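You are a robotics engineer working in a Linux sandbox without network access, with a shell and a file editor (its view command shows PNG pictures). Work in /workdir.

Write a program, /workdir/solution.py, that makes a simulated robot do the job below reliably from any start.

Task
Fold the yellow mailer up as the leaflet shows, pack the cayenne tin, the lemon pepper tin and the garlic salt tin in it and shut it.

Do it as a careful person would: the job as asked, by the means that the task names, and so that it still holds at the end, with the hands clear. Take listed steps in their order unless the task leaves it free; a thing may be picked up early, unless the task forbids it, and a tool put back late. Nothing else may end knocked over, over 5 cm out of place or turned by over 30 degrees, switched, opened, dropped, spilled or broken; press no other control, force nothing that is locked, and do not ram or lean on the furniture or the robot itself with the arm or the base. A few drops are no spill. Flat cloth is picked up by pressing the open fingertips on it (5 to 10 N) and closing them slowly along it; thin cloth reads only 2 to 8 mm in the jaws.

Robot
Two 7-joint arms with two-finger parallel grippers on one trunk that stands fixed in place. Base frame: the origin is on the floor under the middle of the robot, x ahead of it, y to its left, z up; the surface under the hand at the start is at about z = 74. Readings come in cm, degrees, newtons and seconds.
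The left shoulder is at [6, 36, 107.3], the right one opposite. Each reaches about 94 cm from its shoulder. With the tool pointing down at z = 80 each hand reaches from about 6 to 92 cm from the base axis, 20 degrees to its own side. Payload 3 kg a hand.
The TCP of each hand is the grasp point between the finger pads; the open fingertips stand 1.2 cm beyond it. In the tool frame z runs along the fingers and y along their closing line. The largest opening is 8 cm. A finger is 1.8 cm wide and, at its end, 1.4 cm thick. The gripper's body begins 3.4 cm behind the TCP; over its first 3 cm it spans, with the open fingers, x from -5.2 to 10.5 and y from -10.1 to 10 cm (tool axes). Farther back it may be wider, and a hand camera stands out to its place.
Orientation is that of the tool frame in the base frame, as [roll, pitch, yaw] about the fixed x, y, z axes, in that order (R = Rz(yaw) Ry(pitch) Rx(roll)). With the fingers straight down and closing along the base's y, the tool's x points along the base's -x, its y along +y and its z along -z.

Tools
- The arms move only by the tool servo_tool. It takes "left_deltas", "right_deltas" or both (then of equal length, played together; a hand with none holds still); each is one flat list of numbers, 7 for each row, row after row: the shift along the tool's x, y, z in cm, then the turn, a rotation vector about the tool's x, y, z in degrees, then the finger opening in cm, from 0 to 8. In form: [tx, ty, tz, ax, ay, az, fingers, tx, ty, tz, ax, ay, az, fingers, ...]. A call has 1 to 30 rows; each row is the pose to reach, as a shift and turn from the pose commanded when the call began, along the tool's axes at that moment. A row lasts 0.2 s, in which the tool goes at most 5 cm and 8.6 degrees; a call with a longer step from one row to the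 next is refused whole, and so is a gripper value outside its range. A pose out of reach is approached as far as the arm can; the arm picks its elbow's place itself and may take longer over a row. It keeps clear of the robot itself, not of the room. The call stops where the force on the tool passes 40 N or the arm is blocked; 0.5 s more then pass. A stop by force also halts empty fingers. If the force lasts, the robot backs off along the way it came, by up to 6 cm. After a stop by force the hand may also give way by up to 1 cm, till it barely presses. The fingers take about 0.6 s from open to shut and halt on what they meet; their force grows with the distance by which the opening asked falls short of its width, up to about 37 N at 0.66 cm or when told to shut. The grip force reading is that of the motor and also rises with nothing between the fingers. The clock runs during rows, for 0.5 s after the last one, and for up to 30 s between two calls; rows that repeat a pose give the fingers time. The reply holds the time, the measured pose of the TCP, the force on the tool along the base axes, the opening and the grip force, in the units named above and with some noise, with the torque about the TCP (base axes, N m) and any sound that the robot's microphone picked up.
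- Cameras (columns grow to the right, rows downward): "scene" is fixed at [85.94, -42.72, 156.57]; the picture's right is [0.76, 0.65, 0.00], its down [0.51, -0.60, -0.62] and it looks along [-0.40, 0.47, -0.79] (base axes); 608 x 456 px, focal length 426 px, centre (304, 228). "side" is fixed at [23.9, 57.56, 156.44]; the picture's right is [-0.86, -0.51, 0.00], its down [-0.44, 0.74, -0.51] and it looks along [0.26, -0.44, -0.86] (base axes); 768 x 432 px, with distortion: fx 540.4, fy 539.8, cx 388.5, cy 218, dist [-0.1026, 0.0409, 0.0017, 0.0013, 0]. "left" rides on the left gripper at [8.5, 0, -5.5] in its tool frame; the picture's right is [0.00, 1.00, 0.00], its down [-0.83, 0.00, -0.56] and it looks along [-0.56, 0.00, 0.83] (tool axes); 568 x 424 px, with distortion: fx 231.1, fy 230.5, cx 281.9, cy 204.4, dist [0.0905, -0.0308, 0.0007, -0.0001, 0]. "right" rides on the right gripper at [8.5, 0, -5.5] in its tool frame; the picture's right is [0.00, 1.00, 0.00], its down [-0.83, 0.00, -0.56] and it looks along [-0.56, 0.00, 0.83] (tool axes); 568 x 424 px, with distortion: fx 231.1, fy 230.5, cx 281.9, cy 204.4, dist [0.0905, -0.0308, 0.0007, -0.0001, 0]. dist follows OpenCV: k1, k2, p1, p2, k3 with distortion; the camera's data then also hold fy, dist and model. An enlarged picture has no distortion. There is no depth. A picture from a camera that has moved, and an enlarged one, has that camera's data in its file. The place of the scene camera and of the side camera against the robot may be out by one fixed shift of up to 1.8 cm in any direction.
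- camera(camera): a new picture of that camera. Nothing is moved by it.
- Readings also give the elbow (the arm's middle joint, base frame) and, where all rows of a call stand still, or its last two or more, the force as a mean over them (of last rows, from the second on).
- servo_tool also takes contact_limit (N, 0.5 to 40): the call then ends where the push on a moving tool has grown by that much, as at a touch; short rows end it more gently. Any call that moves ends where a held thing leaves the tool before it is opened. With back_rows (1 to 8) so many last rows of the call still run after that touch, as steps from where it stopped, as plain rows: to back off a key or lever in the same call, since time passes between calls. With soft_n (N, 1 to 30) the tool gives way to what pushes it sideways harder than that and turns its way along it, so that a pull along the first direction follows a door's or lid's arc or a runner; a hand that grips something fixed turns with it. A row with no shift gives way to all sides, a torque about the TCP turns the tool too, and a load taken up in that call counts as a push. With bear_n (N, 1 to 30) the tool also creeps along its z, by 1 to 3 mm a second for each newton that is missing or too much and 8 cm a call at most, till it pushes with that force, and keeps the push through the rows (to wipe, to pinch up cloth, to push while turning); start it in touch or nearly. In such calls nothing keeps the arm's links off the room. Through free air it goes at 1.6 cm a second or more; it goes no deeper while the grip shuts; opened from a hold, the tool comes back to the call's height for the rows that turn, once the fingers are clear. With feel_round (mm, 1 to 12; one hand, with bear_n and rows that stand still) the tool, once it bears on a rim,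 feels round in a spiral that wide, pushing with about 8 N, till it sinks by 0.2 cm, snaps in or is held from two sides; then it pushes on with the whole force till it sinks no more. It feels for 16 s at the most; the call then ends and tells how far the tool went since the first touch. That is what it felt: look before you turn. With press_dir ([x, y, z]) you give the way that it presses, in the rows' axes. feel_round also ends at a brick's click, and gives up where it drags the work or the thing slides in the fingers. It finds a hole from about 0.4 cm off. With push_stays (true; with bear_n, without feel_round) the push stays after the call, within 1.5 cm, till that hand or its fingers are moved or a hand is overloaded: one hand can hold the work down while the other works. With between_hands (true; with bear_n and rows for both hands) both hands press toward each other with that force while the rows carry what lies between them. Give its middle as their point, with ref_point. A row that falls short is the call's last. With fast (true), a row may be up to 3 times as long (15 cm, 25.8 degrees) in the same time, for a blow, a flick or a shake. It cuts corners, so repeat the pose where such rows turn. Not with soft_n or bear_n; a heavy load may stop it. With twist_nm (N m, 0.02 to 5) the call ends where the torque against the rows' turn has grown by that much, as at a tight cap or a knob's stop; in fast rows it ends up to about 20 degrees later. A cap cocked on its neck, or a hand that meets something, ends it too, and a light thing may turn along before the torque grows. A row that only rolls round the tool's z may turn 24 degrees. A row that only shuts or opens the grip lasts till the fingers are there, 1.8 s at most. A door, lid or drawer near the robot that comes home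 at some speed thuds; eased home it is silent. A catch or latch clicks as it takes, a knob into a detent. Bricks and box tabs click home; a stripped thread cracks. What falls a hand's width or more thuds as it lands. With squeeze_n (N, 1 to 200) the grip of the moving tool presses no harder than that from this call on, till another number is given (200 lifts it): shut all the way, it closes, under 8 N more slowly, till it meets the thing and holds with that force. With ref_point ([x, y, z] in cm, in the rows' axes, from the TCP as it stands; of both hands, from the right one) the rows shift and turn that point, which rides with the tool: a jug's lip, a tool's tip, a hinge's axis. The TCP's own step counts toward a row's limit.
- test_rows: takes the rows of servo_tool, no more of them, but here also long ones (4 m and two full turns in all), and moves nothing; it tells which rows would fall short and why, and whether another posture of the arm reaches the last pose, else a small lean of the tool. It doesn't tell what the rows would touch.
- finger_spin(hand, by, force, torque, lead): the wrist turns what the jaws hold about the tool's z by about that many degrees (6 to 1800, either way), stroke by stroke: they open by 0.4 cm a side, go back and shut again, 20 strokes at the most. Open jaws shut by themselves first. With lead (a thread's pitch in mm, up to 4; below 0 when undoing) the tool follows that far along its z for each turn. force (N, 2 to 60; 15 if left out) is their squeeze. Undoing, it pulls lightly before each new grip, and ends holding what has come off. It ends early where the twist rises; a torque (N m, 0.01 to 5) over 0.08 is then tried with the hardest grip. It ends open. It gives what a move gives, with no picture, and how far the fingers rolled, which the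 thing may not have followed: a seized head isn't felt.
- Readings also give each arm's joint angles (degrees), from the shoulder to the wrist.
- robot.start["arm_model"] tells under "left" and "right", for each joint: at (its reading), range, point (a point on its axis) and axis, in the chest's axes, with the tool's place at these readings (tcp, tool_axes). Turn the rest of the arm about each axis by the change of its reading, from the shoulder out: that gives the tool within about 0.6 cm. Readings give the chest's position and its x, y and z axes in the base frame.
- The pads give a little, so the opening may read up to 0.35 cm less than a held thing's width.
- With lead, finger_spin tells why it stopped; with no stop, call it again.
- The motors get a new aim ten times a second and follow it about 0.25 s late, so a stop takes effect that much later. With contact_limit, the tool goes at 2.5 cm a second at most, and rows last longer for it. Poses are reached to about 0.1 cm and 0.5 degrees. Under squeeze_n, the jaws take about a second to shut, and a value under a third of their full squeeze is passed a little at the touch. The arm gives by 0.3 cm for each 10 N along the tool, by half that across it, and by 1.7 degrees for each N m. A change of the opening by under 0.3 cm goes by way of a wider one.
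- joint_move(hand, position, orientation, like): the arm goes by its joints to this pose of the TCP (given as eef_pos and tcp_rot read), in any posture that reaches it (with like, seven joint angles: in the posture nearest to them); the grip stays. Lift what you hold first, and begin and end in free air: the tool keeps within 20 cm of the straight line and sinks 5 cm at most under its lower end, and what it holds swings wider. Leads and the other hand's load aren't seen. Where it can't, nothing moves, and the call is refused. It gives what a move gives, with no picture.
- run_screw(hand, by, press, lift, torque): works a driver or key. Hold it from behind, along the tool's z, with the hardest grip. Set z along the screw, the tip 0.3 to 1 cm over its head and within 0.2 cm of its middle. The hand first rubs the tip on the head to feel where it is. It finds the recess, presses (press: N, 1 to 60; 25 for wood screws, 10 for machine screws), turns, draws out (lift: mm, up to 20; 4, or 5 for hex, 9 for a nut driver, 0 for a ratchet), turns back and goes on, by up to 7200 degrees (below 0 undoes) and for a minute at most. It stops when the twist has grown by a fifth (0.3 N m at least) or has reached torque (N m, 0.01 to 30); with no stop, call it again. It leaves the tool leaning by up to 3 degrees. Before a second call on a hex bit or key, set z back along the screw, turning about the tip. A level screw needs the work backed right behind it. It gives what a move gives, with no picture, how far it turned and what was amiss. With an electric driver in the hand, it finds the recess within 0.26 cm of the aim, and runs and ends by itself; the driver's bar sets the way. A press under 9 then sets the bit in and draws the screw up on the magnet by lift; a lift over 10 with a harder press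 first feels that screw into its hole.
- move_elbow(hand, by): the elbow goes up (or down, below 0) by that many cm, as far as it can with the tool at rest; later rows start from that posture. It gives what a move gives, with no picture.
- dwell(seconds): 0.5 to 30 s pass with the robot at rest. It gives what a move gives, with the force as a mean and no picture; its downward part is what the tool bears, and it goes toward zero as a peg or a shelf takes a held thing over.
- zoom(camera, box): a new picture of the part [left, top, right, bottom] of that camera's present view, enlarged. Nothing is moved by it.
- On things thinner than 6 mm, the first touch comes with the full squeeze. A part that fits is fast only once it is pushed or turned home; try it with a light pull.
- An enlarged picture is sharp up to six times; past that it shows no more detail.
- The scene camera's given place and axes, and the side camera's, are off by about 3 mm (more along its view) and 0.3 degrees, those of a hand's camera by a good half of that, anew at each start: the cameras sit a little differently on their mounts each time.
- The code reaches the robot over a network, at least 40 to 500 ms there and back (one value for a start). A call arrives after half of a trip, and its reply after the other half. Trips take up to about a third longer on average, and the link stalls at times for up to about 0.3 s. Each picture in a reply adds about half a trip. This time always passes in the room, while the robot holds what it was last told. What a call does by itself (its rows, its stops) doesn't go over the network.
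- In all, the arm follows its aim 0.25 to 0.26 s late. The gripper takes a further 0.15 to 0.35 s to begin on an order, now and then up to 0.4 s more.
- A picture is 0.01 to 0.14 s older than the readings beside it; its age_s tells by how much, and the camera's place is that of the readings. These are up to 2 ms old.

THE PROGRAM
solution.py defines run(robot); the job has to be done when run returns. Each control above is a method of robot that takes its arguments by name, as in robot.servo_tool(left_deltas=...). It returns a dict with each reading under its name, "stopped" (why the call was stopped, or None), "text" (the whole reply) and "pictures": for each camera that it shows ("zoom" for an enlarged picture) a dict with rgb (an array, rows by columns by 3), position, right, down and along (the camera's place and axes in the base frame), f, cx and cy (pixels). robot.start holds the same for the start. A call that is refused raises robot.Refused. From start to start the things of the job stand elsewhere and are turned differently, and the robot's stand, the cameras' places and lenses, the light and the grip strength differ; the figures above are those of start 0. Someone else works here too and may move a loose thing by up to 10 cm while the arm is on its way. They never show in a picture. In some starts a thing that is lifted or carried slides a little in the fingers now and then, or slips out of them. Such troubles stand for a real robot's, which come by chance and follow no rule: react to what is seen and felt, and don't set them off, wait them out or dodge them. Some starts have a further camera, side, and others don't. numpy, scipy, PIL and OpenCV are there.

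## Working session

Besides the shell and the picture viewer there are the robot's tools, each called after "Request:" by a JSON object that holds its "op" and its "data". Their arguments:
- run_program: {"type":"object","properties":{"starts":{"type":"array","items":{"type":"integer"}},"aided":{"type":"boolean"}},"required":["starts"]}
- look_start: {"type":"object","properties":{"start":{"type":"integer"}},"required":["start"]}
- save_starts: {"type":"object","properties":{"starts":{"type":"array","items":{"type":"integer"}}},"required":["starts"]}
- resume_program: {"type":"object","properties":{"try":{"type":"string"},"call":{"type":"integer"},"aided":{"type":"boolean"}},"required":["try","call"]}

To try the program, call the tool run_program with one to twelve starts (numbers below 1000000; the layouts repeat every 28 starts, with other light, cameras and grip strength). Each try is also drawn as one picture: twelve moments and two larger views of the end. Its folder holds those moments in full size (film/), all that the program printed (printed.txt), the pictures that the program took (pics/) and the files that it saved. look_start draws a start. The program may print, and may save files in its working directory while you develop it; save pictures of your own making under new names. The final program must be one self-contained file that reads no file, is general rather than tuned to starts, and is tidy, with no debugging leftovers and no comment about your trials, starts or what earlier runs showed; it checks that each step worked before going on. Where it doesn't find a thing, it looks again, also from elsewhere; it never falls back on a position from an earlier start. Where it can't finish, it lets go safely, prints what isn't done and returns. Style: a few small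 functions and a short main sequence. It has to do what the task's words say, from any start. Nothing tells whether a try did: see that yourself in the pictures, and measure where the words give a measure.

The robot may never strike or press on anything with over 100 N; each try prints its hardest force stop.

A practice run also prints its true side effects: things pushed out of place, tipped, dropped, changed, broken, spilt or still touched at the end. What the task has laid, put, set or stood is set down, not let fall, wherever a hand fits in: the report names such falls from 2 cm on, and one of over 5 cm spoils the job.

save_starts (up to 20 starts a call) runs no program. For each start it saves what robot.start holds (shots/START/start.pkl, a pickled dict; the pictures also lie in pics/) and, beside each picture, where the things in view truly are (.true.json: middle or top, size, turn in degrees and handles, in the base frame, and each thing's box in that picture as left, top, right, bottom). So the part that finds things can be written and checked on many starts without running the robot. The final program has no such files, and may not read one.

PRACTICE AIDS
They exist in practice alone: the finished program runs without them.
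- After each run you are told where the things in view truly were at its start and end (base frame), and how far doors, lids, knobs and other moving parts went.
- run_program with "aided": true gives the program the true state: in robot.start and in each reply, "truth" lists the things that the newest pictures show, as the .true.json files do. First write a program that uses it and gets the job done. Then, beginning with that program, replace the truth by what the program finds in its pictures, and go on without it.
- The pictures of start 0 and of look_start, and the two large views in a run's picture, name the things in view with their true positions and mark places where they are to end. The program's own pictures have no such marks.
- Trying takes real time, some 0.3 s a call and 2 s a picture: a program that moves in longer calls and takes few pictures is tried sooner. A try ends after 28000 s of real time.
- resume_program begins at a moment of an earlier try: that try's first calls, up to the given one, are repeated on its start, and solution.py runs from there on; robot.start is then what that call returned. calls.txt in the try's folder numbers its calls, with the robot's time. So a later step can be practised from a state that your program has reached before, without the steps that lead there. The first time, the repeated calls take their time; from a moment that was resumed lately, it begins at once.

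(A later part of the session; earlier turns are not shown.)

```bash
cd /workdir && ls && wc -l lib0.py && cat lib0.py
```

```text
c.py
clear.py
fitgap.py
fk.py
gapdata.pkl
geo.py
job.tmp
last.sh
lay.py
lib0.py
lib0_old.py
mk.sh
mont.py
ortho.py
pics
runs
shots
solution.py
start0
summ.py
tab.py
429 lib0.py
import numpy as np, cv2, time, re
from scipy.spatial.transform import Rotation as Ro
A=np.array
np.set_printoptions(suppress=True)
def unit(v): v=A(v,float); return v/np.linalg.norm(v)
def rot(ax,deg): return Ro.from_rotvec(unit(ax)*np.radians(deg)).as_matrix()
def cs(a): return np.cos(np.radians(a)),np.sin(np.radians(a))
def heading(o): return np.degrees(np.arctan2(o[1],o[0]))
def wrap(a,mid=0): return (a-mid+180)%360-180+mid
X,Y,Z=np.eye(3)
DOWN=np.diag([1.,-1,-1])
def hand(cam,lean=0,roll=0): return rot(Z,cam)@DOWN@rot(Y,-lean)@rot(X,roll)
def tilt(R,toward,deg): return rot(np.cross(Z,[*cs(toward),0]),deg)@R
def split(R):
    ax=np.cross(-Z,R[:,2]); n=np.linalg.norm(ax); sw=ax/n*np.arctan2(n,-R[2,2]) if n>1e-9 else ax
    return heading((Ro.from_rotvec(-sw).as_matrix()@R)[:,0]),sw
def join(tw,sw): return Ro.from_rotvec(sw).as_matrix()@rot(Z,tw)@DOWN
def proj(c,P):
    d=A(P,float)-c['position']; z=d@c['along']; x=d@c['right']/z; y=d@c['down']/z
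    if 'dist' in c:
        k1,k2,p1,p2,k3=c['dist']; r2=x*x+y*y; k=1+k1*r2+k2*r2*r2
        x,y=x*k+2*p1*x*y+p2*(r2+2*x*x), y*k+p1*(r2+2*y*y)+2*p2*x*y
    return c['cx']+c['f']*x, c['cy']+c.get('fy',c['f'])*y
SH={'left':A([6,36,107.3]),'right':A([6,-36,107.3])}
class Bot:
    joints=False; verbose=True
    def __init__(s,robot):
        s.r=robot; s.last=robot.start; s.o=np.zeros(3); s.M=np.eye(3); s.cmd={}; s.var={}; s.holding={}; s.cams=dict(robot.start.get('pictures') or {})
        if 'left_eef_pos' not in s.last: s.last=robot.dwell(seconds=0.5)
        for h in SH: s.sync(h); s.cmd[h][2]=float(np.clip(s.last[h+'_grip_width'],0,8))
    def frame(s,x,y,yaw,z=74.0): s.o=A([x,y,z]); s.M=rot(Z,yaw)
    def meas(s,h):
        R=Ro.from_euler('xyz',s.last[h+'_tcp_rot'],degrees=True).as_matrix(); return A(s.last[h+'_eef_pos']),R
    def sync(s,h):
        p,R=s.meas(h); s.cmd[h]=[p,R,s.cmd[h][2] if h in s.cmd else 8.0]; s.var[h]=3.
    def pose(s,h):
        p,R,g=s.cmd[h]; return s.M.T@(p+1.2*R[:,2]-s.o), s.M.T@R, g
    def tip(s,h):
        p,R=s.meas(h); return s.M.T@(p+1.2*R[:,2]-s.o)
    def force(s,h): return s.M.T@A(s.last[h+'_force'])
    def turn(s,h,R0,R1,t1):
        a,b=split(R0)[0],split(R1)[0]; d=wrap(b-a)
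        if abs(d)<50: return d
        j7=s.last[h+'_joint angles'][6]; sg=1 if h=='left' else -1
        daz=heading(t1-SH[h])-heading(s.meas(h)[0]-SH[h]); d0=wrap(a-split(s.meas(h)[1])[0])
        return min((d,d-360,d+360),key=lambda x:abs(j7+sg*(d0+x-daz)+45))
    def go(s,left=None,right=None,step=4.0,turn=8.0,hold=0,tag='',**kw):
        paths={h:([w] if isinstance(w,tuple) else list(w)) for h,w in (('left',left),('right',right)) if w is not None}
        n=max(len(w) for w in paths.values()); rows={h:[] for h in paths}; cur={h:list(s.cmd[h]) for h in paths}
        for i in range(n):
            tg={};k=1
            for h,w in paths.items():
                t,R,g=(tuple(w[min(i,len(w)-1)])+(None,None))[:3]
                R0=cur[h][1]; R=R0 if R is None else s.M@R; g=cur[h][2] if g is None else g
                t0=cur[h][0]+1.2*R0[:,2]; t=t0 if t is None else s.o+s.M@A(t,float)
                a,sw=split(R0); da=s.turn(h,R0,R,t); ds=split(R)[1]-sw
                tg[h]=(t0,t,a,da,sw,ds,g); k=max(k,int(np.ceil(np.linalg.norm(t-t0)/step-1e-6)),int(np.ceil((np.degrees(np.linalg.norm(ds))+abs(da))/turn-1e-6)))
            for h,(t0,t,a,da,sw,ds,g) in tg.items():
                for f in np.arange(1,k+1)/k:
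                    R=join(a+da*f,sw+ds*f); rows[h].append([t0+(t-t0)*f-1.2*R[:,2],R,g])
                cur[h]=rows[h][-1]
        for h in rows: rows[h]+= [rows[h][-1]]*hold
        a=0; tries=0
        for h in rows:
            if 'bear_n' not in kw: s.holding.pop(h,None)
        N=len(rows[h])
        while a<N:
            args={}
            for h in rows:
                p0,R0,_=s.cmd[h]
                args[h+'_deltas']=[float(x) for p,R,g in rows[h][a:a+30] for x in (*(R0.T@(p-p0)),*Ro.from_matrix(R0.T@R).as_rotvec(degrees=True),g)]
            s.last=s.r.servo_tool(**args,**kw)
            for h in rows: s.cmd[h]=list(rows[h][a:a+30][-1])
            why=s.last['stopped'] or ('short' if 'short by' in s.last['text'] else None)
            if why or 'bear_n' in kw or 'soft_n' in kw:
                for h in (s.cmd if s.last['stopped'] else rows):
                    s.sync(h)
                    if not s.last['stopped'] and 'push_stays' not in kw: R_=s.cmd[h][1]; s.cmd[h][0]=s.cmd[h][0]-R_@(R_.T@A(s.last[h+'_force'])*[0.015,0.015,0.03])
            else:
                for h in rows:
                    if np.linalg.norm(s.force(h))<1.5 and s.tip(h)[2]>0.8:
                        k=s.var[h]/(s.var[h]+1); s.var[h]*=1-k; p,R=s.meas(h)
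                        s.cmd[h][0]=s.cmd[h][0]+k*(p-s.cmd[h][0]); s.cmd[h][1]=Ro.from_rotvec(k*Ro.from_matrix(R@s.cmd[h][1].T).as_rotvec()).as_matrix()@s.cmd[h][1]
            m=re.search(r'stopped in row (\d+) \((\w+) hand\): the force',s.last['text'])
            if m and tries<2 and 'bear_n' not in kw and 'contact_limit' not in kw:
                tries+=1; a+=max(int(m[1])-2,0); s.say('SPIKE '+m[2]); print('   ',s.last['stopped'])
                for k,(n,d) in list(s.holding.items()): press(s,k,n,d)
                continue
            m=re.search(r'stopped in row (\d+) \((\w+) hand\): the held',s.last['text'])
            if m and tries<4:
                tries+=1; a+=max(int(m[1])-2,0); s.say('LEFT '+m[2]); continue
            if why: break
            a+=30
        s.say(tag,list(rows),why)
        if why and s.strict and 'contact_limit' not in kw: raise Halt
        return why
    strict=True
    def say(s,tag,hs=('left','right'),why=None):
        extra=[l for l in s.last['text'].split('\n') if not l.startswith(('left_','right_','chest','time','stops so')) and 'joints allow' not in l]
        if tag or extra:
            o=[]
            for h in hs:
                e=np.degrees(Ro.from_matrix(s.meas(h)[1].T@s.cmd[h][1]).magnitude()); d=s.tip(h)-s.pose(h)[0]
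                o.append(f"{h[0].upper()}{np.round(s.tip(h),2)}"+(f" d{np.round(d,2)}" if np.abs(d).max()>0.15 else '')+(f" rot{e:.1f}" if e>1 else '')+(f" F{np.round(s.force(h),1)}" if np.abs(s.force(h)).max()>1.2 else '')+(f" g{s.last[h+'_grip_width']}" if abs(s.last[h+'_grip_width']-s.cmd[h][2])>0.05 else '')+(' q%s'%np.round(s.last[h+'_joint angles']).astype(int) if s.joints or why else '')+(' ELB%.0f'%s.last['right_elbow'][1] if h=='right' and s.last['right_elbow'][1]<-40 else ''))
            print(f"[{s.r._n-1}] {tag}",*o,*[e[:200] for e in extra],s.anglestr(s.last) if s.verbose else '')
    def dwell(s,t=0.5,tag='dwell'):
        s.last=s.r.dwell(seconds=t); s.say(tag)
    def snap(s,cam='scene',at=(0,3,3),half=20,tag=''):
        if cam not in s.cams or cam in SH: s.cams[cam]=s.r.camera(camera=cam)['pictures'][cam]
        c=s.cams[cam]; P=s.o+s.M@A(at,float); x,y=proj(c,P); w=half*c['f']/((P-c['position'])@c['along']); H,W=c['rgb'].shape[:2]; w=min(w,W/2); h=w*H/W
        x=np.clip(x,w,W-w); y=np.clip(y,h,H-h)
        r=s.r.zoom(camera=cam,box=[int(x-w),int(y-h),int(x+w),int(y+h)])
        print(f'   [{s.r._n-1}] pic {cam} {tag}',s.anglestr(r)); return r
    shown={}
    def anglestr(s,r):
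        o=[]
        for t in r.get('truth') or []:
            if 'now' in t: k=''.join(w[0] for w in t['name'].split()[2:])+('' if 'wing' not in t['name'] else 'g'); v='%d'%round(t['now'])
            elif t['name']=='yellow mailer': k='M'; v='%.1f,%.1f,%.1f'%truth_pose(r)+(f" tilt{t['tilt']}" if t['tilt'] else '')
            else: continue
            if s.shown.get(k,'0')!=v: o.append(k+'='+v); s.shown[k]=v
        return ' '.join(sorted(o))
class Halt(Exception): pass
def truth_pose(r):
    th={t['name'].replace('yellow mailer','').strip():t for t in r['truth']}
    loc={'front wall':(0,-5.15),'back wall':(0,5.15),'left outer wall':(-9.82,0),'right outer wall':(9.82,0)}
    a=[(0,0)];q=[th['']['centre'][:2]]
    for n,p in loc.items():
        if n in th: a.append(p); q.append(th[n]['pivot'][:2])
    for s,sg in (('left',-1),('right',1)):
        if s+' wall top' in th and s+' outer wall' in th and abs(th[s+' outer wall']['now'])<3: a.append((15.74*sg,0)); q.append(th[s+' wall top']['pivot'][:2])
    if len(a)<2: return (*q[0],th['']['yaw'])
    a=A(a,float)@[1,1j]; q=A(q)@[1,1j]; e=np.sum((q-q.mean())*np.conj(a-a.mean())); e/=abs(e); o=q.mean()-e*a.mean()
    return o.real,o.imag,np.degrees(np.angle(e))
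def vz(v,z,u=0): return A([u,v,z],float)
def edge_pt(H,o,a,r,below):
    c,s=cs(a); return H+(r*c+0.14*s+0.9)*o+(r*s-0.14*c-below)*Z
def run(robot):
    b=Bot(robot)
    try: job(b,robot)
    except Halt:
        print('HALT'); b.snap('scene')
def poke(H,o,a,r,lean=0):
    c,s=cs(a); n=s*o-c*Z; R=hand(heading(o),lean)
    return (H+r*(c*o+s*Z)+0.14*n+0.9*np.clip((R[:,0]@n)*5,-1,1)*R[:,0],R)
def press(b,h,n=9,d=(0,0,-1),rows=7):
    for i in range(3):
        try: b.go(**{h:(None,)},hold=rows,bear_n=n,push_stays=True,press_dir=[float(x) for x in b.pose(h)[1].T@A(d,float)],tag='bear'); b.holding[h]=(n,d); return
        except Halt: pass
    raise Halt
def rest(H,o,a,r,lean,d):
    c,s=cs(a); R=hand(heading(o),lean); C=H+r*(c*o+s*Z)+0.14*(s*o-c*Z)
    return (C+0.9*R[:,0]+d*R[:,2],R)
def knee(a,l,s,lean):
    H=vz(5.15,0.14); c,sn=cs(a); return poke(H+5.91*(c*Y+sn*Z),Y,a+l,s,lean)
def back(b,hu=-1,hv=-2,hl=24,hold=12):
    RL=hand(90); RR=hand(-93,hl); H=vz(5.15,0.14); o=Y; L=21.15
    b.go(left=((0,27.8,12),RL,4),right=((hu,hv,12),RR,6))
    b.go(left=((0,27.8,0.8),),right=((hu,hv,1.3),))
    G=lambda w,**k: b.go(left=w,**k)
    press(b,'right',13)
    G(((0,27.4,0.03),),step=0.2)
    p=b.pose('left')[0]
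    for i in range(9):
        p=p-0.07*Y; G((p,),hold=1)
        if b.force('left')[1]>5: break
    G([(p+edge_pt(H,o,x,L-0.015*x-0.0016*max(x-16,0)**2,0.1)-edge_pt(H,o,0,L,0.1),) for x in np.linspace(0,31,9)[1:]],hold=8,tag='arc')
    G([(b.pose('left')[0]+2.5*Y,),(vz(28.5,5),hand(90,20)),(vz(28.5,0.6),),(vz(27.1,0.6),)],step=2)
    G([rest(H,o,a,21.35,l,d) for a,l,d in ((7,27,1.4),(10,35,2),(15,42,2.3),(22,48,2.3),(30,50,2.3),(45,50,2.3))],step=1.5)
    G([knee(a,28,12.5,50) for a in (35,55,80)],step=1.5,tag='poke')
    G([knee(72,24,8,45),(vz(12,7),),(vz(11,4.2),hand(90,42))],step=1.5,tag='down')
    G([poke(H,Y,a,r,l) for a,r,l in ((72,5.2,42),(90,5.4,44),(105,5.3,44),(122,5.1,42),(138,4.7,38),(149,4.4,35))],step=0.7,tag='146')
    for i in range(8):
        t=b.tip('left')-H; a=np.degrees(np.arctan2(t[2],t[1])+np.arcsin(0.14/np.hypot(*t[1:])))
        if a>144 or np.linalg.norm(b.force('left'))>22: break
        G((b.pose('left')[0]-0.2*unit([0,0.35,0.94]),),hold=1,tag='more %.0f'%a)
    b.dwell(hold)
    G([poke(H,Y,a,4.6,l) for a,l in ((140,35),(130,38),(110,43),(90,43),(70,42))]+[(vz(20,6),),(vz(24,24),hand(90,10),0)],step=2,tag='away')
    b.go(right=[((hu,hv,1.6),),((hu,-14,10),)],step=2,tag='off')
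HU,HL=6.5,22
def wallgrip(tilt_,ha,u=HU,r=3.7,wa=None,sg=1):
    c,s=cs(tilt_); wa=ha if wa is None else wa
    return vz(5.15-10.3*c,0.14+10.3*s,u*sg)+r*vz(-cs(wa)[0],cs(wa)[1]), tilt(hand(90-90*sg,HL),-90,90-ha)
def front(b):
    b.frame(*truth_pose(b.last)); G=lambda w,**k: b.go(left=w,**k)
    P=lambda e,r=18.6: vz(5.15,0.14)+r*vz(*cs(e))
    R=tilt(hand(180),90,40)
    G([(P(62)-7*R[:,2],R,8),(P(62),)],tag='over'); G((None,None,3.5),hold=2)
    G([(P(e,r),tilt(hand(180),90,l)) for e,l,r in ((52,42,18.6),(40,44,18.6),(26,44,18.8),(12,42,19.3))],step=1,tag='tip')
    p,R=wallgrip(38,58,wa=38)
    b.go(right=[(p-8*R[:,2],R,8),(p,)],step=2,tag='in')
    b.go(right=(None,None,0),hold=4,tag='shut')
    G([(None,None,8),(P(12,19.3)+[0,4,4],),(vz(30,22),hand(180))],tag='let go')
    b.go(right=[wallgrip(t,a) for t,a in ((32,58),(22,62),(12,68),(4,75),(0,82),(0,90),(0,98))],step=0.7,turn=3,hold=8,tag='98')
    b.go(right=wallgrip(0,90),turn=2,tag='90')
def carry(b,h,x,y,yaw):
    p,R,g=b.pose(h); o0=b.o.copy(); y0=heading(b.M[:,0]); n=int(abs(wrap(yaw-y0))/6)+2; w=[]
    for f in np.arange(1,n+1)/n:
        M=rot(Z,y0+wrap(yaw-y0)*f); o=o0+(A([x,y,74])-o0)*f
        w.append((b.M.T@(o+M@p-b.o),b.M.T@M@R))
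    b.go(**{h:w},step=2); b.frame(x,y,yaw); b.say('carried',[h])
def tipoff(R,n): return sum(np.clip((R[:,i]@n)*4,-1,1)*k*R[:,i] for i,k in ((0,0.9),(1,1.4)))
def earpt(sg,fb,e,R,beta=90,r=3.3,z=3.2):
    up=A([0,fb*cs(beta)[0],cs(beta)[1]]); inn=A([0,-fb*cs(beta)[1],cs(beta)[0]]); c,s=cs(e)
    d=sg*c*X+s*inn; n=sg*s*X-c*inn; p=A([9.5*sg,5.15*fb,0.14])+r*d+0.14*n+tipoff(R,n)
    return p+up*(z-p[2])/up[2]
def handover(b,sg):
    h,k=('left','right') if sg<0 else ('right','left'); G=lambda w,**kw: b.go(**{h:w},**kw); K=lambda w,**kw: b.go(**{k:w},**kw)
    p,R=wallgrip(0,90,sg=sg)
    G([(A([14*sg,-5,12]),),(p-7*R[:,2],R,3),(p,)],step=2,tag='at wall'); G((None,None,0),hold=4,tag='shut')
    p,R,_=b.pose(k); K((p+0.05*Z,None,3),hold=3,tag='rel'); K([(p-7*R[:,2],),(A([-20*sg,-10,12]),)],step=2)
    press(b,h,8)
def ears(b,sg,hold=2,which=(-1,1)):
    h='left' if sg<0 else 'right'; G=lambda w,**k: b.go(**{h:w},**k)
    for fb,beta,emax,ln in ((-1,90,132,20),(1,84,150,30)):
        if fb not in which: continue
        R=hand(-90+45*sg,ln)
        E=lambda e: earpt(sg,fb,e,R,beta,r=3.3 if fb<0 else np.interp(e,[50,110],[3.9,2.9]),z=3.2 if fb<0 else np.interp(e,[30,90],[3.0,2.6]))
        s0=E(0)+fb*((1.9 if sg<0 else 1.4) if fb>0 else 0.8)*Y
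        G([(s0+sg*4*X+(8*Z if fb<0 else 0),R,0),(s0+sg*4*X,),(s0,)],tag='at')
        G([(E(e),) for e in np.linspace(0,emax,16)],step=1,hold=hold,tag='ear')
        G([(E(e),) for e in range(emax,60,-20)]+[(A([17*sg,0,3.2]),)],step=1,tag='off')
def lidframe(bw,phi):
    O=vz(5.15,0.14)+5.91*vz(*cs(bw)); c,s=cs(90-phi); return O,vz(c,s),vz(-s,c)
def wing(b,sg,phi=35,nend=0.0):
    h='left' if sg<0 else 'right'; G=lambda w,**k: b.go(**{h:w},**k)
    O,S,N=lidframe(83,phi); R=hand(-90+70*sg,40); P=lambda u,s,n:(O+u*sg*X+s*S+n*N,R,0)
    G([P(19,5,2),P(17.5,4.2,-2),P(14.2,4.2,-2)],tag='behind')
    for p in ((13.5,4.2,1),(12.3,4.3,3.5),(10,4.5,5),(7.5,4.5,4.4),(6,4.5,2.2),(5.5,4.5,1.0),(5.5,4.5,nend)): G(P(*p),step=0.8,tag='w')
    G([P(6,4.5,2.2),P(7.5,4.5,4.2),P(12,5,5),P(17,6,5)],step=1.2,tag='off')
def tuckgrip(phi,t,u=4.5,r=2.2,bw=86,sg=1):
    O,S,N=lidframe(bw,phi); return O+u*sg*X+9.96*S+r*(cs(t)[0]*S+cs(t)[1]*N),tilt(hand(90-90*sg),90,phi-t)
def tuck(b,sg,phi=35):
    h='left' if sg<0 else 'right'; G=lambda w,**k: b.go(**{h:w},**k)
    p,R=tuckgrip(phi,0,sg=sg,bw=84)
    G([(A([20*sg,8,22]),),(p-5*R[:,2],R,6),(p,)],tag='over'); G((None,None,0),hold=4,tag='shut')
    for f,t in ((45,30),(53,60),(58,85),(60,108)): G(tuckgrip(f,t,sg=sg),step=0.8,turn=5,tag='t%d'%t)
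    G([tuckgrip(f,t,sg=sg) for f,t in ((52,80),(46,60))],turn=5,tag='back')
    p,R,_=b.pose(h); G((None,None,4),hold=3,tag='open'); G((p-6*R[:,2],),tag='off')
def show(b,t,s='left'):
    th={x['name'][14:]:x.get('now') for x in b.last['truth']}; print('    ',t,[th.get(k) for k in ('back wall',s+' wall top',s+' inner wall',s+' outer wall',s+' back ear')])
def side(b,sg,vw=-1.0):
    h,k=('left','right') if sg<0 else ('right','left'); G=lambda w,**kw: b.go(**{h:w},**kw); K=lambda w,**kw: b.go(**{k:w},**kw)
    o=sg*X; H=9.82*o+0.14*Z-2.0*Y; p0=b.pose(k)[0]; up=5 if sg<0 else 3.9
    G([(A([27*sg,-2.5,6]),hand(heading(o),30),0)])
    K((p0+vz(10.3*(1-cs(29)[0])*(sg<0),up),),step=1,tag='raised')
    G([(A([25*sg,-2,1.4]),),(A([22.3*sg,-2,1.4]),)],step=1,tag='under')
    K((p0+0.2*Z,),step=0.6); press(b,k,9)
    G([rest(H,o,a,r,l,d) for a,r,l,d in ((16,12.3,32,1.8),(22,12.25,40,2.1),(30,12.2,47,2.2),(45,12.2,48,2.2))]+[poke(H,o,a,11,45) for a in (45,55,68)],step=1,tag='poke')
    def strad(P,n,rho,g,tw=1):
        R=tilt(hand(heading(o)-sg*tw*wrap(sg*(heading(o)+90))),heading(o),rho); c=cs(rho)[0]*o-cs(rho)[1]*Z
        if g==0: return (P+tipoff(R,n),R,0)
        return (P+(g/2+0.7+0.7*np.clip(4*(c@n),-1,1))*c,R,g)
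    c,s=cs(70); n=s*o-c*Z; P=H+10.8*(c*o+s*Z)+0.14*n+1.0*Y
    G([strad(P,n,l,0,t) for t,l in ((0.33,40),(0.66,35),(1,30))])
    G([strad(P,n,30,g) for g in (1.5,3,4.5,6)],step=0.4,tag='opened')
    def hem(f,r=4.1):
        c,s=cs(f); n=c*o+s*Z; a=cs(f/2)
        return 9.82*o+6.06*Z+0.68*(-a[1]*o+a[0]*Z)+r*(-s*o+c*Z)+0.14*n+vw*Y,n
    G([strad(*hem(f),30,6) for f in (-10,0,20,40)]+[strad(*hem(f),l,5.6) for f,l in ((60,30),(75,28),(90,25))],step=1,tag='hem90')
    w=[]
    for f in (105,120,135,148):
        P,n=hem(f); rho=(180-f)*0.28; g=(10.0-P@o)/cs(rho)[0]; w.append(strad(P,n,rho,g))
    G(w,step=0.4,tag='hem148')
    seat(b,sg,vw)
def seat(b,sg,vw=-1.0):
    h='left' if sg<0 else 'right'; G=lambda w,**kw: b.go(**{h:w},**kw); P=lambda u,z:A([u*sg,vw,z])
    G((P(8.45,2.3),hand(-90),3.1),step=0.3,hold=2,tag='upright')
    G((None,),hold=10,bear_n=25,tag='palm')
    for i in range(6):
        z=b.tip(h)[2]
        if z<1.62: break
        G([(None,None,g) for g in (4.5,4.5,4.5,3.1,3.1,3.1)*4],bear_n=25,tag='chew')
        if z-b.tip(h)[2]<0.02 and i>1: break
    G((P(8.5,2.2),None,3.1),tag='ease')
    G([(P(9.1,2.25),None,1.9),(P(9.5,2.35),None,0)],step=0.2,hold=4,tag='shut',squeeze_n=200)
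    G((None,),hold=3,squeeze_n=10)
    for i in range(2): G((None,),hold=12,bear_n=25,tag='palm')
    G((P(9.5,2.1),))
    G((None,None,2.5),hold=3,squeeze_n=200); G((P(9.5,9),),step=1,tag='up')
def shift(b,h,x,y,yaw):
    p,R,g=b.pose(h); b.go(**{h:(p+0.1*Z,)}); carry(b,h,x,y,yaw); press(b,h,8); b.frame(*truth_pose(b.last))
def standup(b,sg,top=89):
    h='left' if sg<0 else 'right'; G=lambda w,**k: b.go(**{h:w},**k)
    def P(a):
        c,s=cs(a); return (A([10.2*sg,5.15+4.75*c-3.55*s-0.9,0.14+4.75*s+3.55*c]),hand(-90),0)
    G([(A([17*sg,1,8]),),(P(68)[0]+1.2*Z,hand(-90),0)],tag='over')
    for a in (76,82,top): G(P(a),step=0.3,tag='a%d'%a)
    G((b.pose(h)[0]+[0,-0.7,2],),step=1,tag='up')
def wing(b,sg,phi=37):
    h='left' if sg<0 else 'right'; G=lambda w,**k: b.go(**{h:w},**k); R=hand(-90+70*sg,40)
    def P(u,s,n,f=phi):
        O,S,N=lidframe(84,f); return (O+u*sg*X+s*S+n*N,R,0)
    G([P(19,5,2),P(17.5,4.2,-2),P(14.2,4.2,-2)],tag='behind')
    G([P(*p) for p in ((13.5,4.2,1),(12.3,4.3,3.5),(10,4.5,5),(7.5,4.5,4.4),(6,4.5,2.2),(5.5,4.5,1.3))],step=0.8,tag='w')
    for f in (45,53,60,66,72):
        G(P(5.5,4.5,1.3,f),step=0.4,tag='f%d'%f)
        if np.linalg.norm(b.force(h))>10: break
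    G([P(6,4.5,2.6,f-6),P(7.5,4.5,4.4,50),P(12,5,5,45),P(17,6,5)],step=1.2,tag='off')
def hemgrip(sg,v=-2,lean=25,z=3.8): return A([9.48*sg,v,z]),hand(-90,lean)
def tohem(b,h,sg,k=None):
    G=lambda w,**kw: b.go(**{h:w},**kw); p,R=hemgrip(sg)
    G([(p-7*R[:,2],R,3.5),(p,)],step=2,tag='at hem'); G((None,None,0),hold=4,tag='shut')
    if k:
        K=lambda w,**kw: b.go(**{k:w},**kw); p,R,_=b.pose(k); K((p+0.05*Z,None,3),hold=3,tag='rel'); K([(p-7*R[:,2],),(A([-20*sg,-6,13]),)],step=2)
    press(b,h,8)
def tuckgrip(phi,t,u=4.5,r=2.4,bw=84,sg=1):
    O,S,N=lidframe(bw,phi); return O+u*sg*X+9.96*S+r*(cs(t)[0]*S+cs(t)[1]*N),tilt(hand(90-90*sg),90,phi-t)
def tuck(b,sg,phi=42):
    h='left' if sg<0 else 'right'; G=lambda w,**k: b.go(**{h:w},**k)
    p,R=tuckgrip(phi,0,sg=sg); R=tuckgrip(phi,25,sg=sg)[1]
    G([(A([16*sg,8,24]),),(p-5*R[:,2],R,7),(p,)],tag='over'); G((None,None,0),hold=4,tag='shut')
    for f,t in ((50,45),(58,70),(62,95)): G(tuckgrip(f,t,sg=sg),step=0.8,turn=5,tag='t%d'%t)
    G([tuckgrip(f,t,sg=sg) for f,t in ((54,72),(45,55))],turn=5,tag='back')
    p,R,_=b.pose(h); G((None,None,4),hold=3,tag='open'); G((p-6*R[:,2],),tag='off')
def q(b,h,t=''): print('   q',t,h,np.round(b.last[h+'_joint angles']).astype(int),np.round(b.last[h+'_elbow']).astype(int))
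def thing(b,n): return next(t for t in b.last['truth'] if t['name']==n)
def pack(b,t,sg):
    G=lambda w,**k: b.go(right=w,**k)
    c=b.M.T@(A(t['centre'])-b.o); R=hand(wrap(2*(t['yaw']+135))/2-135-heading(b.M[:,0]))
    G([(c+10*Z,R,7.5),(c+0.0*Z,)]); G((None,None,0),hold=3,tag='grip')
    G((c+3*Z,),hold=3)
    R=tilt(hand(-90),90+90*sg,19*abs(sg)); tip=A([4.9*sg,0.4,1.95]) 
    G([(A([19,0.4,5]),hand(-90)),(A([19,0.4,11]),),(A([tip[0]*0.85,0.4,11]),R)])
    G([(tip+[-0.3*sg,0,2],),(tip,)],step=1,tag='down')
    G((None,None,5.4),hold=3,tag='open'); G([(tip+[-0.6*sg,0,1.5],),(A([tip[0]*0.85,0.4,11]),)],step=1.5)
    G((A([8,-2,14]),hand(-90),7.5))
    t=thing(b,t['name']); print(t['name'],np.round(b.M.T@(A(t['centre'])-b.o),2),t['yaw'],t['tilt'])
def tuckpt(th,t,r,bw=84):
    O=vz(5.15,0.14)+5.91*vz(*cs(bw)); D=lambda a: vz(-cs(a)[0],cs(a)[1])
    return O+9.96*D(th)+r*D(th-t)+0.14*D(th-t+90)
def shut(b):
    G=lambda w,**k: b.go(right=w,**k); K=lambda w,**k: b.go(left=w,**k)
    def P(th,t,r,lean,g):
        R=tilt(hand(180),-90,lean); c=vz(cs(lean)[0],cs(lean)[1]); k=np.clip((th-t+lean)/20,-1,1)
        return (tuckpt(th,t,r)+(g/2+0.7+0.7*k)*c,R,g)
    K([(vz(24,12),hand(90,45),7),(vz(14,2.5),),(vz(6.4,2.0),)],tag='backstop')
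    p=P(131,45,3.8,-15,0); G([(vz(0,26),hand(180),0),(p[0]+[0,2,5],p[1]),(p[0]+[0,1.5,0],)],tag='behind')
    for a in ((125,46,3.8,-12,0),(112,48,3.8,0,0),(100,50,3.8,10,0),(85,53,3.8,20,0),(70,58,3.8,25,0),(58,66,3.8,25,1),(48,78,3.6,25,2),(40,90,3.4,25,3.4),(34,100,2.8,25,3.6)):
        G(P(*a),step=0.8,tag=str(a[:2]))
    b.snap('scene',(0,0,6),16); b.snap('right',(0,-3,7),10)
    for a in ((28,101,2.6,25,3.4),(22,100,2.3,22,3.3),(17,97,2.0,18,3.3)):
        G(P(*a),step=0.4,tag=str(a[:2]))
    b.snap('scene',(0,0,6),16); b.snap('right',(0,-3,7),10)
def holddown(b,n=18):
    R=hand(0,25); p=A([9.96,-0.3,6.2])+0.3*R[:,0]
    b.go(right=[(A([16,-0.3,16]),R,5),(p+2*Z,),(p+0.4*Z,)],tag='rim'); press(b,'right',n)
def shut(b,u=-1):
    G=lambda w,**k: b.go(left=w,**k)
    def P(th,t,r,lean,g):
        R=tilt(hand(180),-90,lean); c=vz(cs(lean)[0],cs(lean)[1]); k=np.clip((th-t+lean)/20,-1,1)
        return (tuckpt(th,t,r)+(g/2+0.7+0.7*k)*c+u*X,R,g)
    p=P(131,45,3.8,-15,0); G([(vz(8,26,-8),hand(180),0),(p[0]+[0,2,5],p[1]),(p[0]+[0,1.5,0],)],tag='behind')
    for a in ((125,46,3.8,-12,0),(112,48,3.8,0,0),(100,50,3.8,10,0),(85,53,3.8,20,0),(70,58,3.8,25,0),(58,66,3.8,25,1),(48,78,3.6,25,2),(40,90,3.4,25,3.4),(34,100,2.8,25,3.6)):
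        G(P(*a),step=0.8,tag=str(a[:2]))
    b.snap('scene',(0,0,6),16); b.snap('left',(0,-3,7),10)
    for a in ((28,101,2.6,25,3.4),(22,100,2.3,22,3.3),(17,97,2.0,18,3.3)):
        G(P(*a),step=0.4,tag=str(a[:2]))
    b.snap('scene',(0,0,6),16); b.snap('left',(0,-3,7),10)
def lidpt(th,s,n=0.14,bw=86): return vz(5.15,0.14)+5.91*vz(*cs(bw))+s*vz(-cs(th)[0],cs(th)[1])+n*vz(cs(th)[1],cs(th)[0])
def shut(b,u=0):
    G=lambda w,**k: b.go(left=w,**k); R=hand(165,45)
    P=lambda th,n,u=-7.4:(lidpt(th,7,n)+u*X,R,0)
    G([P(131,0,-20),P(131,4,-14),P(131,3.8)],tag='behind')
    for th,n in ((120,2.6),(105,2.25),(90,1.8),(70,1.4),(55,1.15),(42,1.1)): G(P(th,n),step=0.8,tag='th%d'%th)
    def S(th,s,lean,g,u=u):
        R=tilt(hand(180),-90,lean); c=vz(cs(lean)[0],cs(lean)[1]); k=np.clip((th+lean)/10,-1,1)
        return (lidpt(th,s)-(g/2+0.7-0.7*k)*c+u*X,R,g)
    G([(lidpt(42,7,0.5)-4*X,tilt(hand(175,20),90,25),0),S(42,6.3,-42,0)],step=0.8,turn=5,tag='square')
    G([S(42,7,-42,g) for g in (1.5,3,4.5,5)],step=0.5,tag='opened')
    def T(th,t,r,s):
        p,q=tuckpt(th,t,r,86),lidpt(th,s); d=q-p
        return S(th,s,np.degrees(np.arctan2(d[2],d[1])),np.linalg.norm(d))
    G(S(42,7,-20,5),step=0.6,tag='-20'); G(S(41,7,0,5),step=0.6,tag='0')
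    for a in ((40,80,3.2,7),(38,95,3.0,7.2),(34,103,2.8,7.3)): G(T(*a),step=0.4,tag=str(a))
    b.snap('scene',(0,0,6),16); b.snap('left',(0,-3,7),10)
    for a in ((28,103,2.6,7.3),(22,101,2.3,7.2),(17,97,2.0,7)): G(T(*a),step=0.4,tag=str(a))
    G(S(12,7,8,6),step=0.4,tag='12'); G(S(5,7,0,6.5),step=0.4,tag='5');G(S(0,7,0,6.5),step=0.4,tag='0')
    G((b.pose('left')[0]+4*Z,),step=0.5,tag='up')
    b.go(right=(b.pose('right')[0]+[3,0,5],),left=((-25,0,20),),step=1); b.dwell(10)
    b.snap('scene',(0,0,6),16)
def holddown(b,n=25):
    R=hand(0,34); p=A([9.96,-0.3,6.2])+0.1*R[:,0]
    b.go(right=[(A([16,-0.3,16]),R,6.5),(p+2*Z,),(p+0.4*Z,)],tag='rim'); press(b,'right',n,(0,0,-1))
def shut(b,u=-4):
    G=lambda w,**k: b.go(left=w,**k)
    def P(th,R,s=9.2,gap=0):
        n=vz(cs(th)[1],cs(th)[0]); return (lidpt(th,s,0.14+gap)+tipoff(R,n)+u*X,R,0)
    R=hand(-90,-14)
    p=P(131,R,9.6,1.5); G([(vz(8,27,-8),R,0),(p[0]+[0,1,10],),(p[0]+[0,1,0],)],tag='behind')
    for th in (120,105,90,70,55,42): G(P(th,R,9.0),step=0.8,tag='th%d'%th)
    def S(th,s,lean,g,u=u):
        R=tilt(hand(180),-90,lean); c=vz(cs(lean)[0],cs(lean)[1]); k=np.clip((th+lean)/10,-1,1)
        return (lidpt(th,s)-(g/2+0.7-0.7*k)*c+u*X,R,g)
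    G([P(42,tilt(hand(a),90,l),s) for a,l,s in ((-90,30,8.2),(-90,42,7.4),(-135,42,7),(-180,42,7))],step=0.8,turn=7,tag='square')
    G([S(42,7,-42,g) for g in (1.5,3,4.5,5)],step=0.5,tag='opened')
    def T(th,t,r,s):
        p,q=tuckpt(th,t,r,86),lidpt(th,s); d=q-p
        return S(th,s,np.degrees(np.arctan2(d[2],d[1])),np.linalg.norm(d))
    G(S(42,7,-20,5),step=0.6,tag='-20'); G(S(41,7,0,5),step=0.6,tag='0')
    for a in ((40,80,3.2,7),(38,95,3.0,7.2),(34,103,2.8,7.3)): G(T(*a),step=0.4,tag=str(a))
    b.snap('scene',(0,0,6),16); b.snap('left',(0,-3,7),10)
    for a in ((28,103,2.6,7.3),(22,101,2.3,7.2),(17,97,2.0,7)): G(T(*a),step=0.4,tag=str(a))
    G(S(12,7,8,6),step=0.4,tag='12'); G(S(5,7,0,6.5),step=0.4,tag='5');G(S(0,7,0,6.5),step=0.4,tag='0')
    G((b.pose('left')[0]+4*Z,),step=0.5,tag='up')
    b.go(right=(b.pose('right')[0]+[3,0,5],),left=((-25,0,20),),step=1); b.dwell(10)
    b.snap('scene',(0,0,6),16)
def shut(b):
    G=lambda w,**k: b.go(left=w,**k); BW=89
    def P(th,R,s=9.2,gap=0,u=-3):
        n=vz(cs(th)[1],cs(th)[0]); return (lidpt(th,s,0.14+gap,BW)+tipoff(R,n)+u*X,R,0)
    R=hand(-90,-14)
    p=P(128,R,9.6,1.5); G([(vz(8,27,-8),R,0),(p[0]+[0,1,10],),(p[0]+[0,1,0],)],tag='behind')
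    G([P(th,R,9.0) for th in (120,105,90,70,55,42)],step=0.8,tag='th42')
    def S(th,s,lean,g,u=1.5):
        R=tilt(hand(180),-90,lean); c=vz(cs(lean)[0],cs(lean)[1]); k=np.clip((th+lean)/10,-1,1)
        return (lidpt(th,s,0.14,BW)-(g/2+0.7-0.7*k)*c+u*X,R,g)
    G([P(42,tilt(hand(a),90,l),s,0,u) for a,l,s,u in ((-90,30,8.2,-3),(-90,42,7.4,-3),(-135,42,7,-2),(-180,42,7,1.5))],step=0.8,turn=7,tag='square')
    G([S(42,6.5,-44,g) for g in (1.5,3,4.5,6,6.6)],step=0.5,tag='opened')
    def T(th,t,r,s):
        p,q=tuckpt(th,t,r,BW),lidpt(th,s,0.14,BW); d=q-p
        return S(th,s,np.degrees(np.arctan2(d[2],d[1])),np.linalg.norm(d))
    for a in ((42,45,3.8,6.5),(42,60,3.7,6.4),(42,75,3.6,6.2),(41,90,3.4,5.9),(40,102,3.3,5.6),(37,110,3.2,5.2)): G(T(*a),step=0.3,turn=4,tag=str(a))
    for a in ((31,110,3.1,4.6),(26,108,2.7,4.5),(21,104,2.1,4.5),(16,99,1.6,4.5)): G(T(*a),step=0.3,tag=str(a))
    b.snap('scene',(0,0,6),16); b.snap('left',(0,-3,7),10)
    G(S(14,4.7,0,6.9),step=0.3,tag='14'); G(S(6,5,0,6.9),step=0.3,tag='6');G(S(0,5,0,6.9),step=0.3,tag='0');G(S(-4,5,0,6.9),step=0.3,tag='-4')
    G((b.pose('left')[0]+4*Z,),step=0.5,tag='up')
    b.go(right=(b.pose('right')[0]+[3,0,5],),left=((-15,0,20),),step=1); b.dwell(10)
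    b.snap('scene',(0,0,6),16)
```

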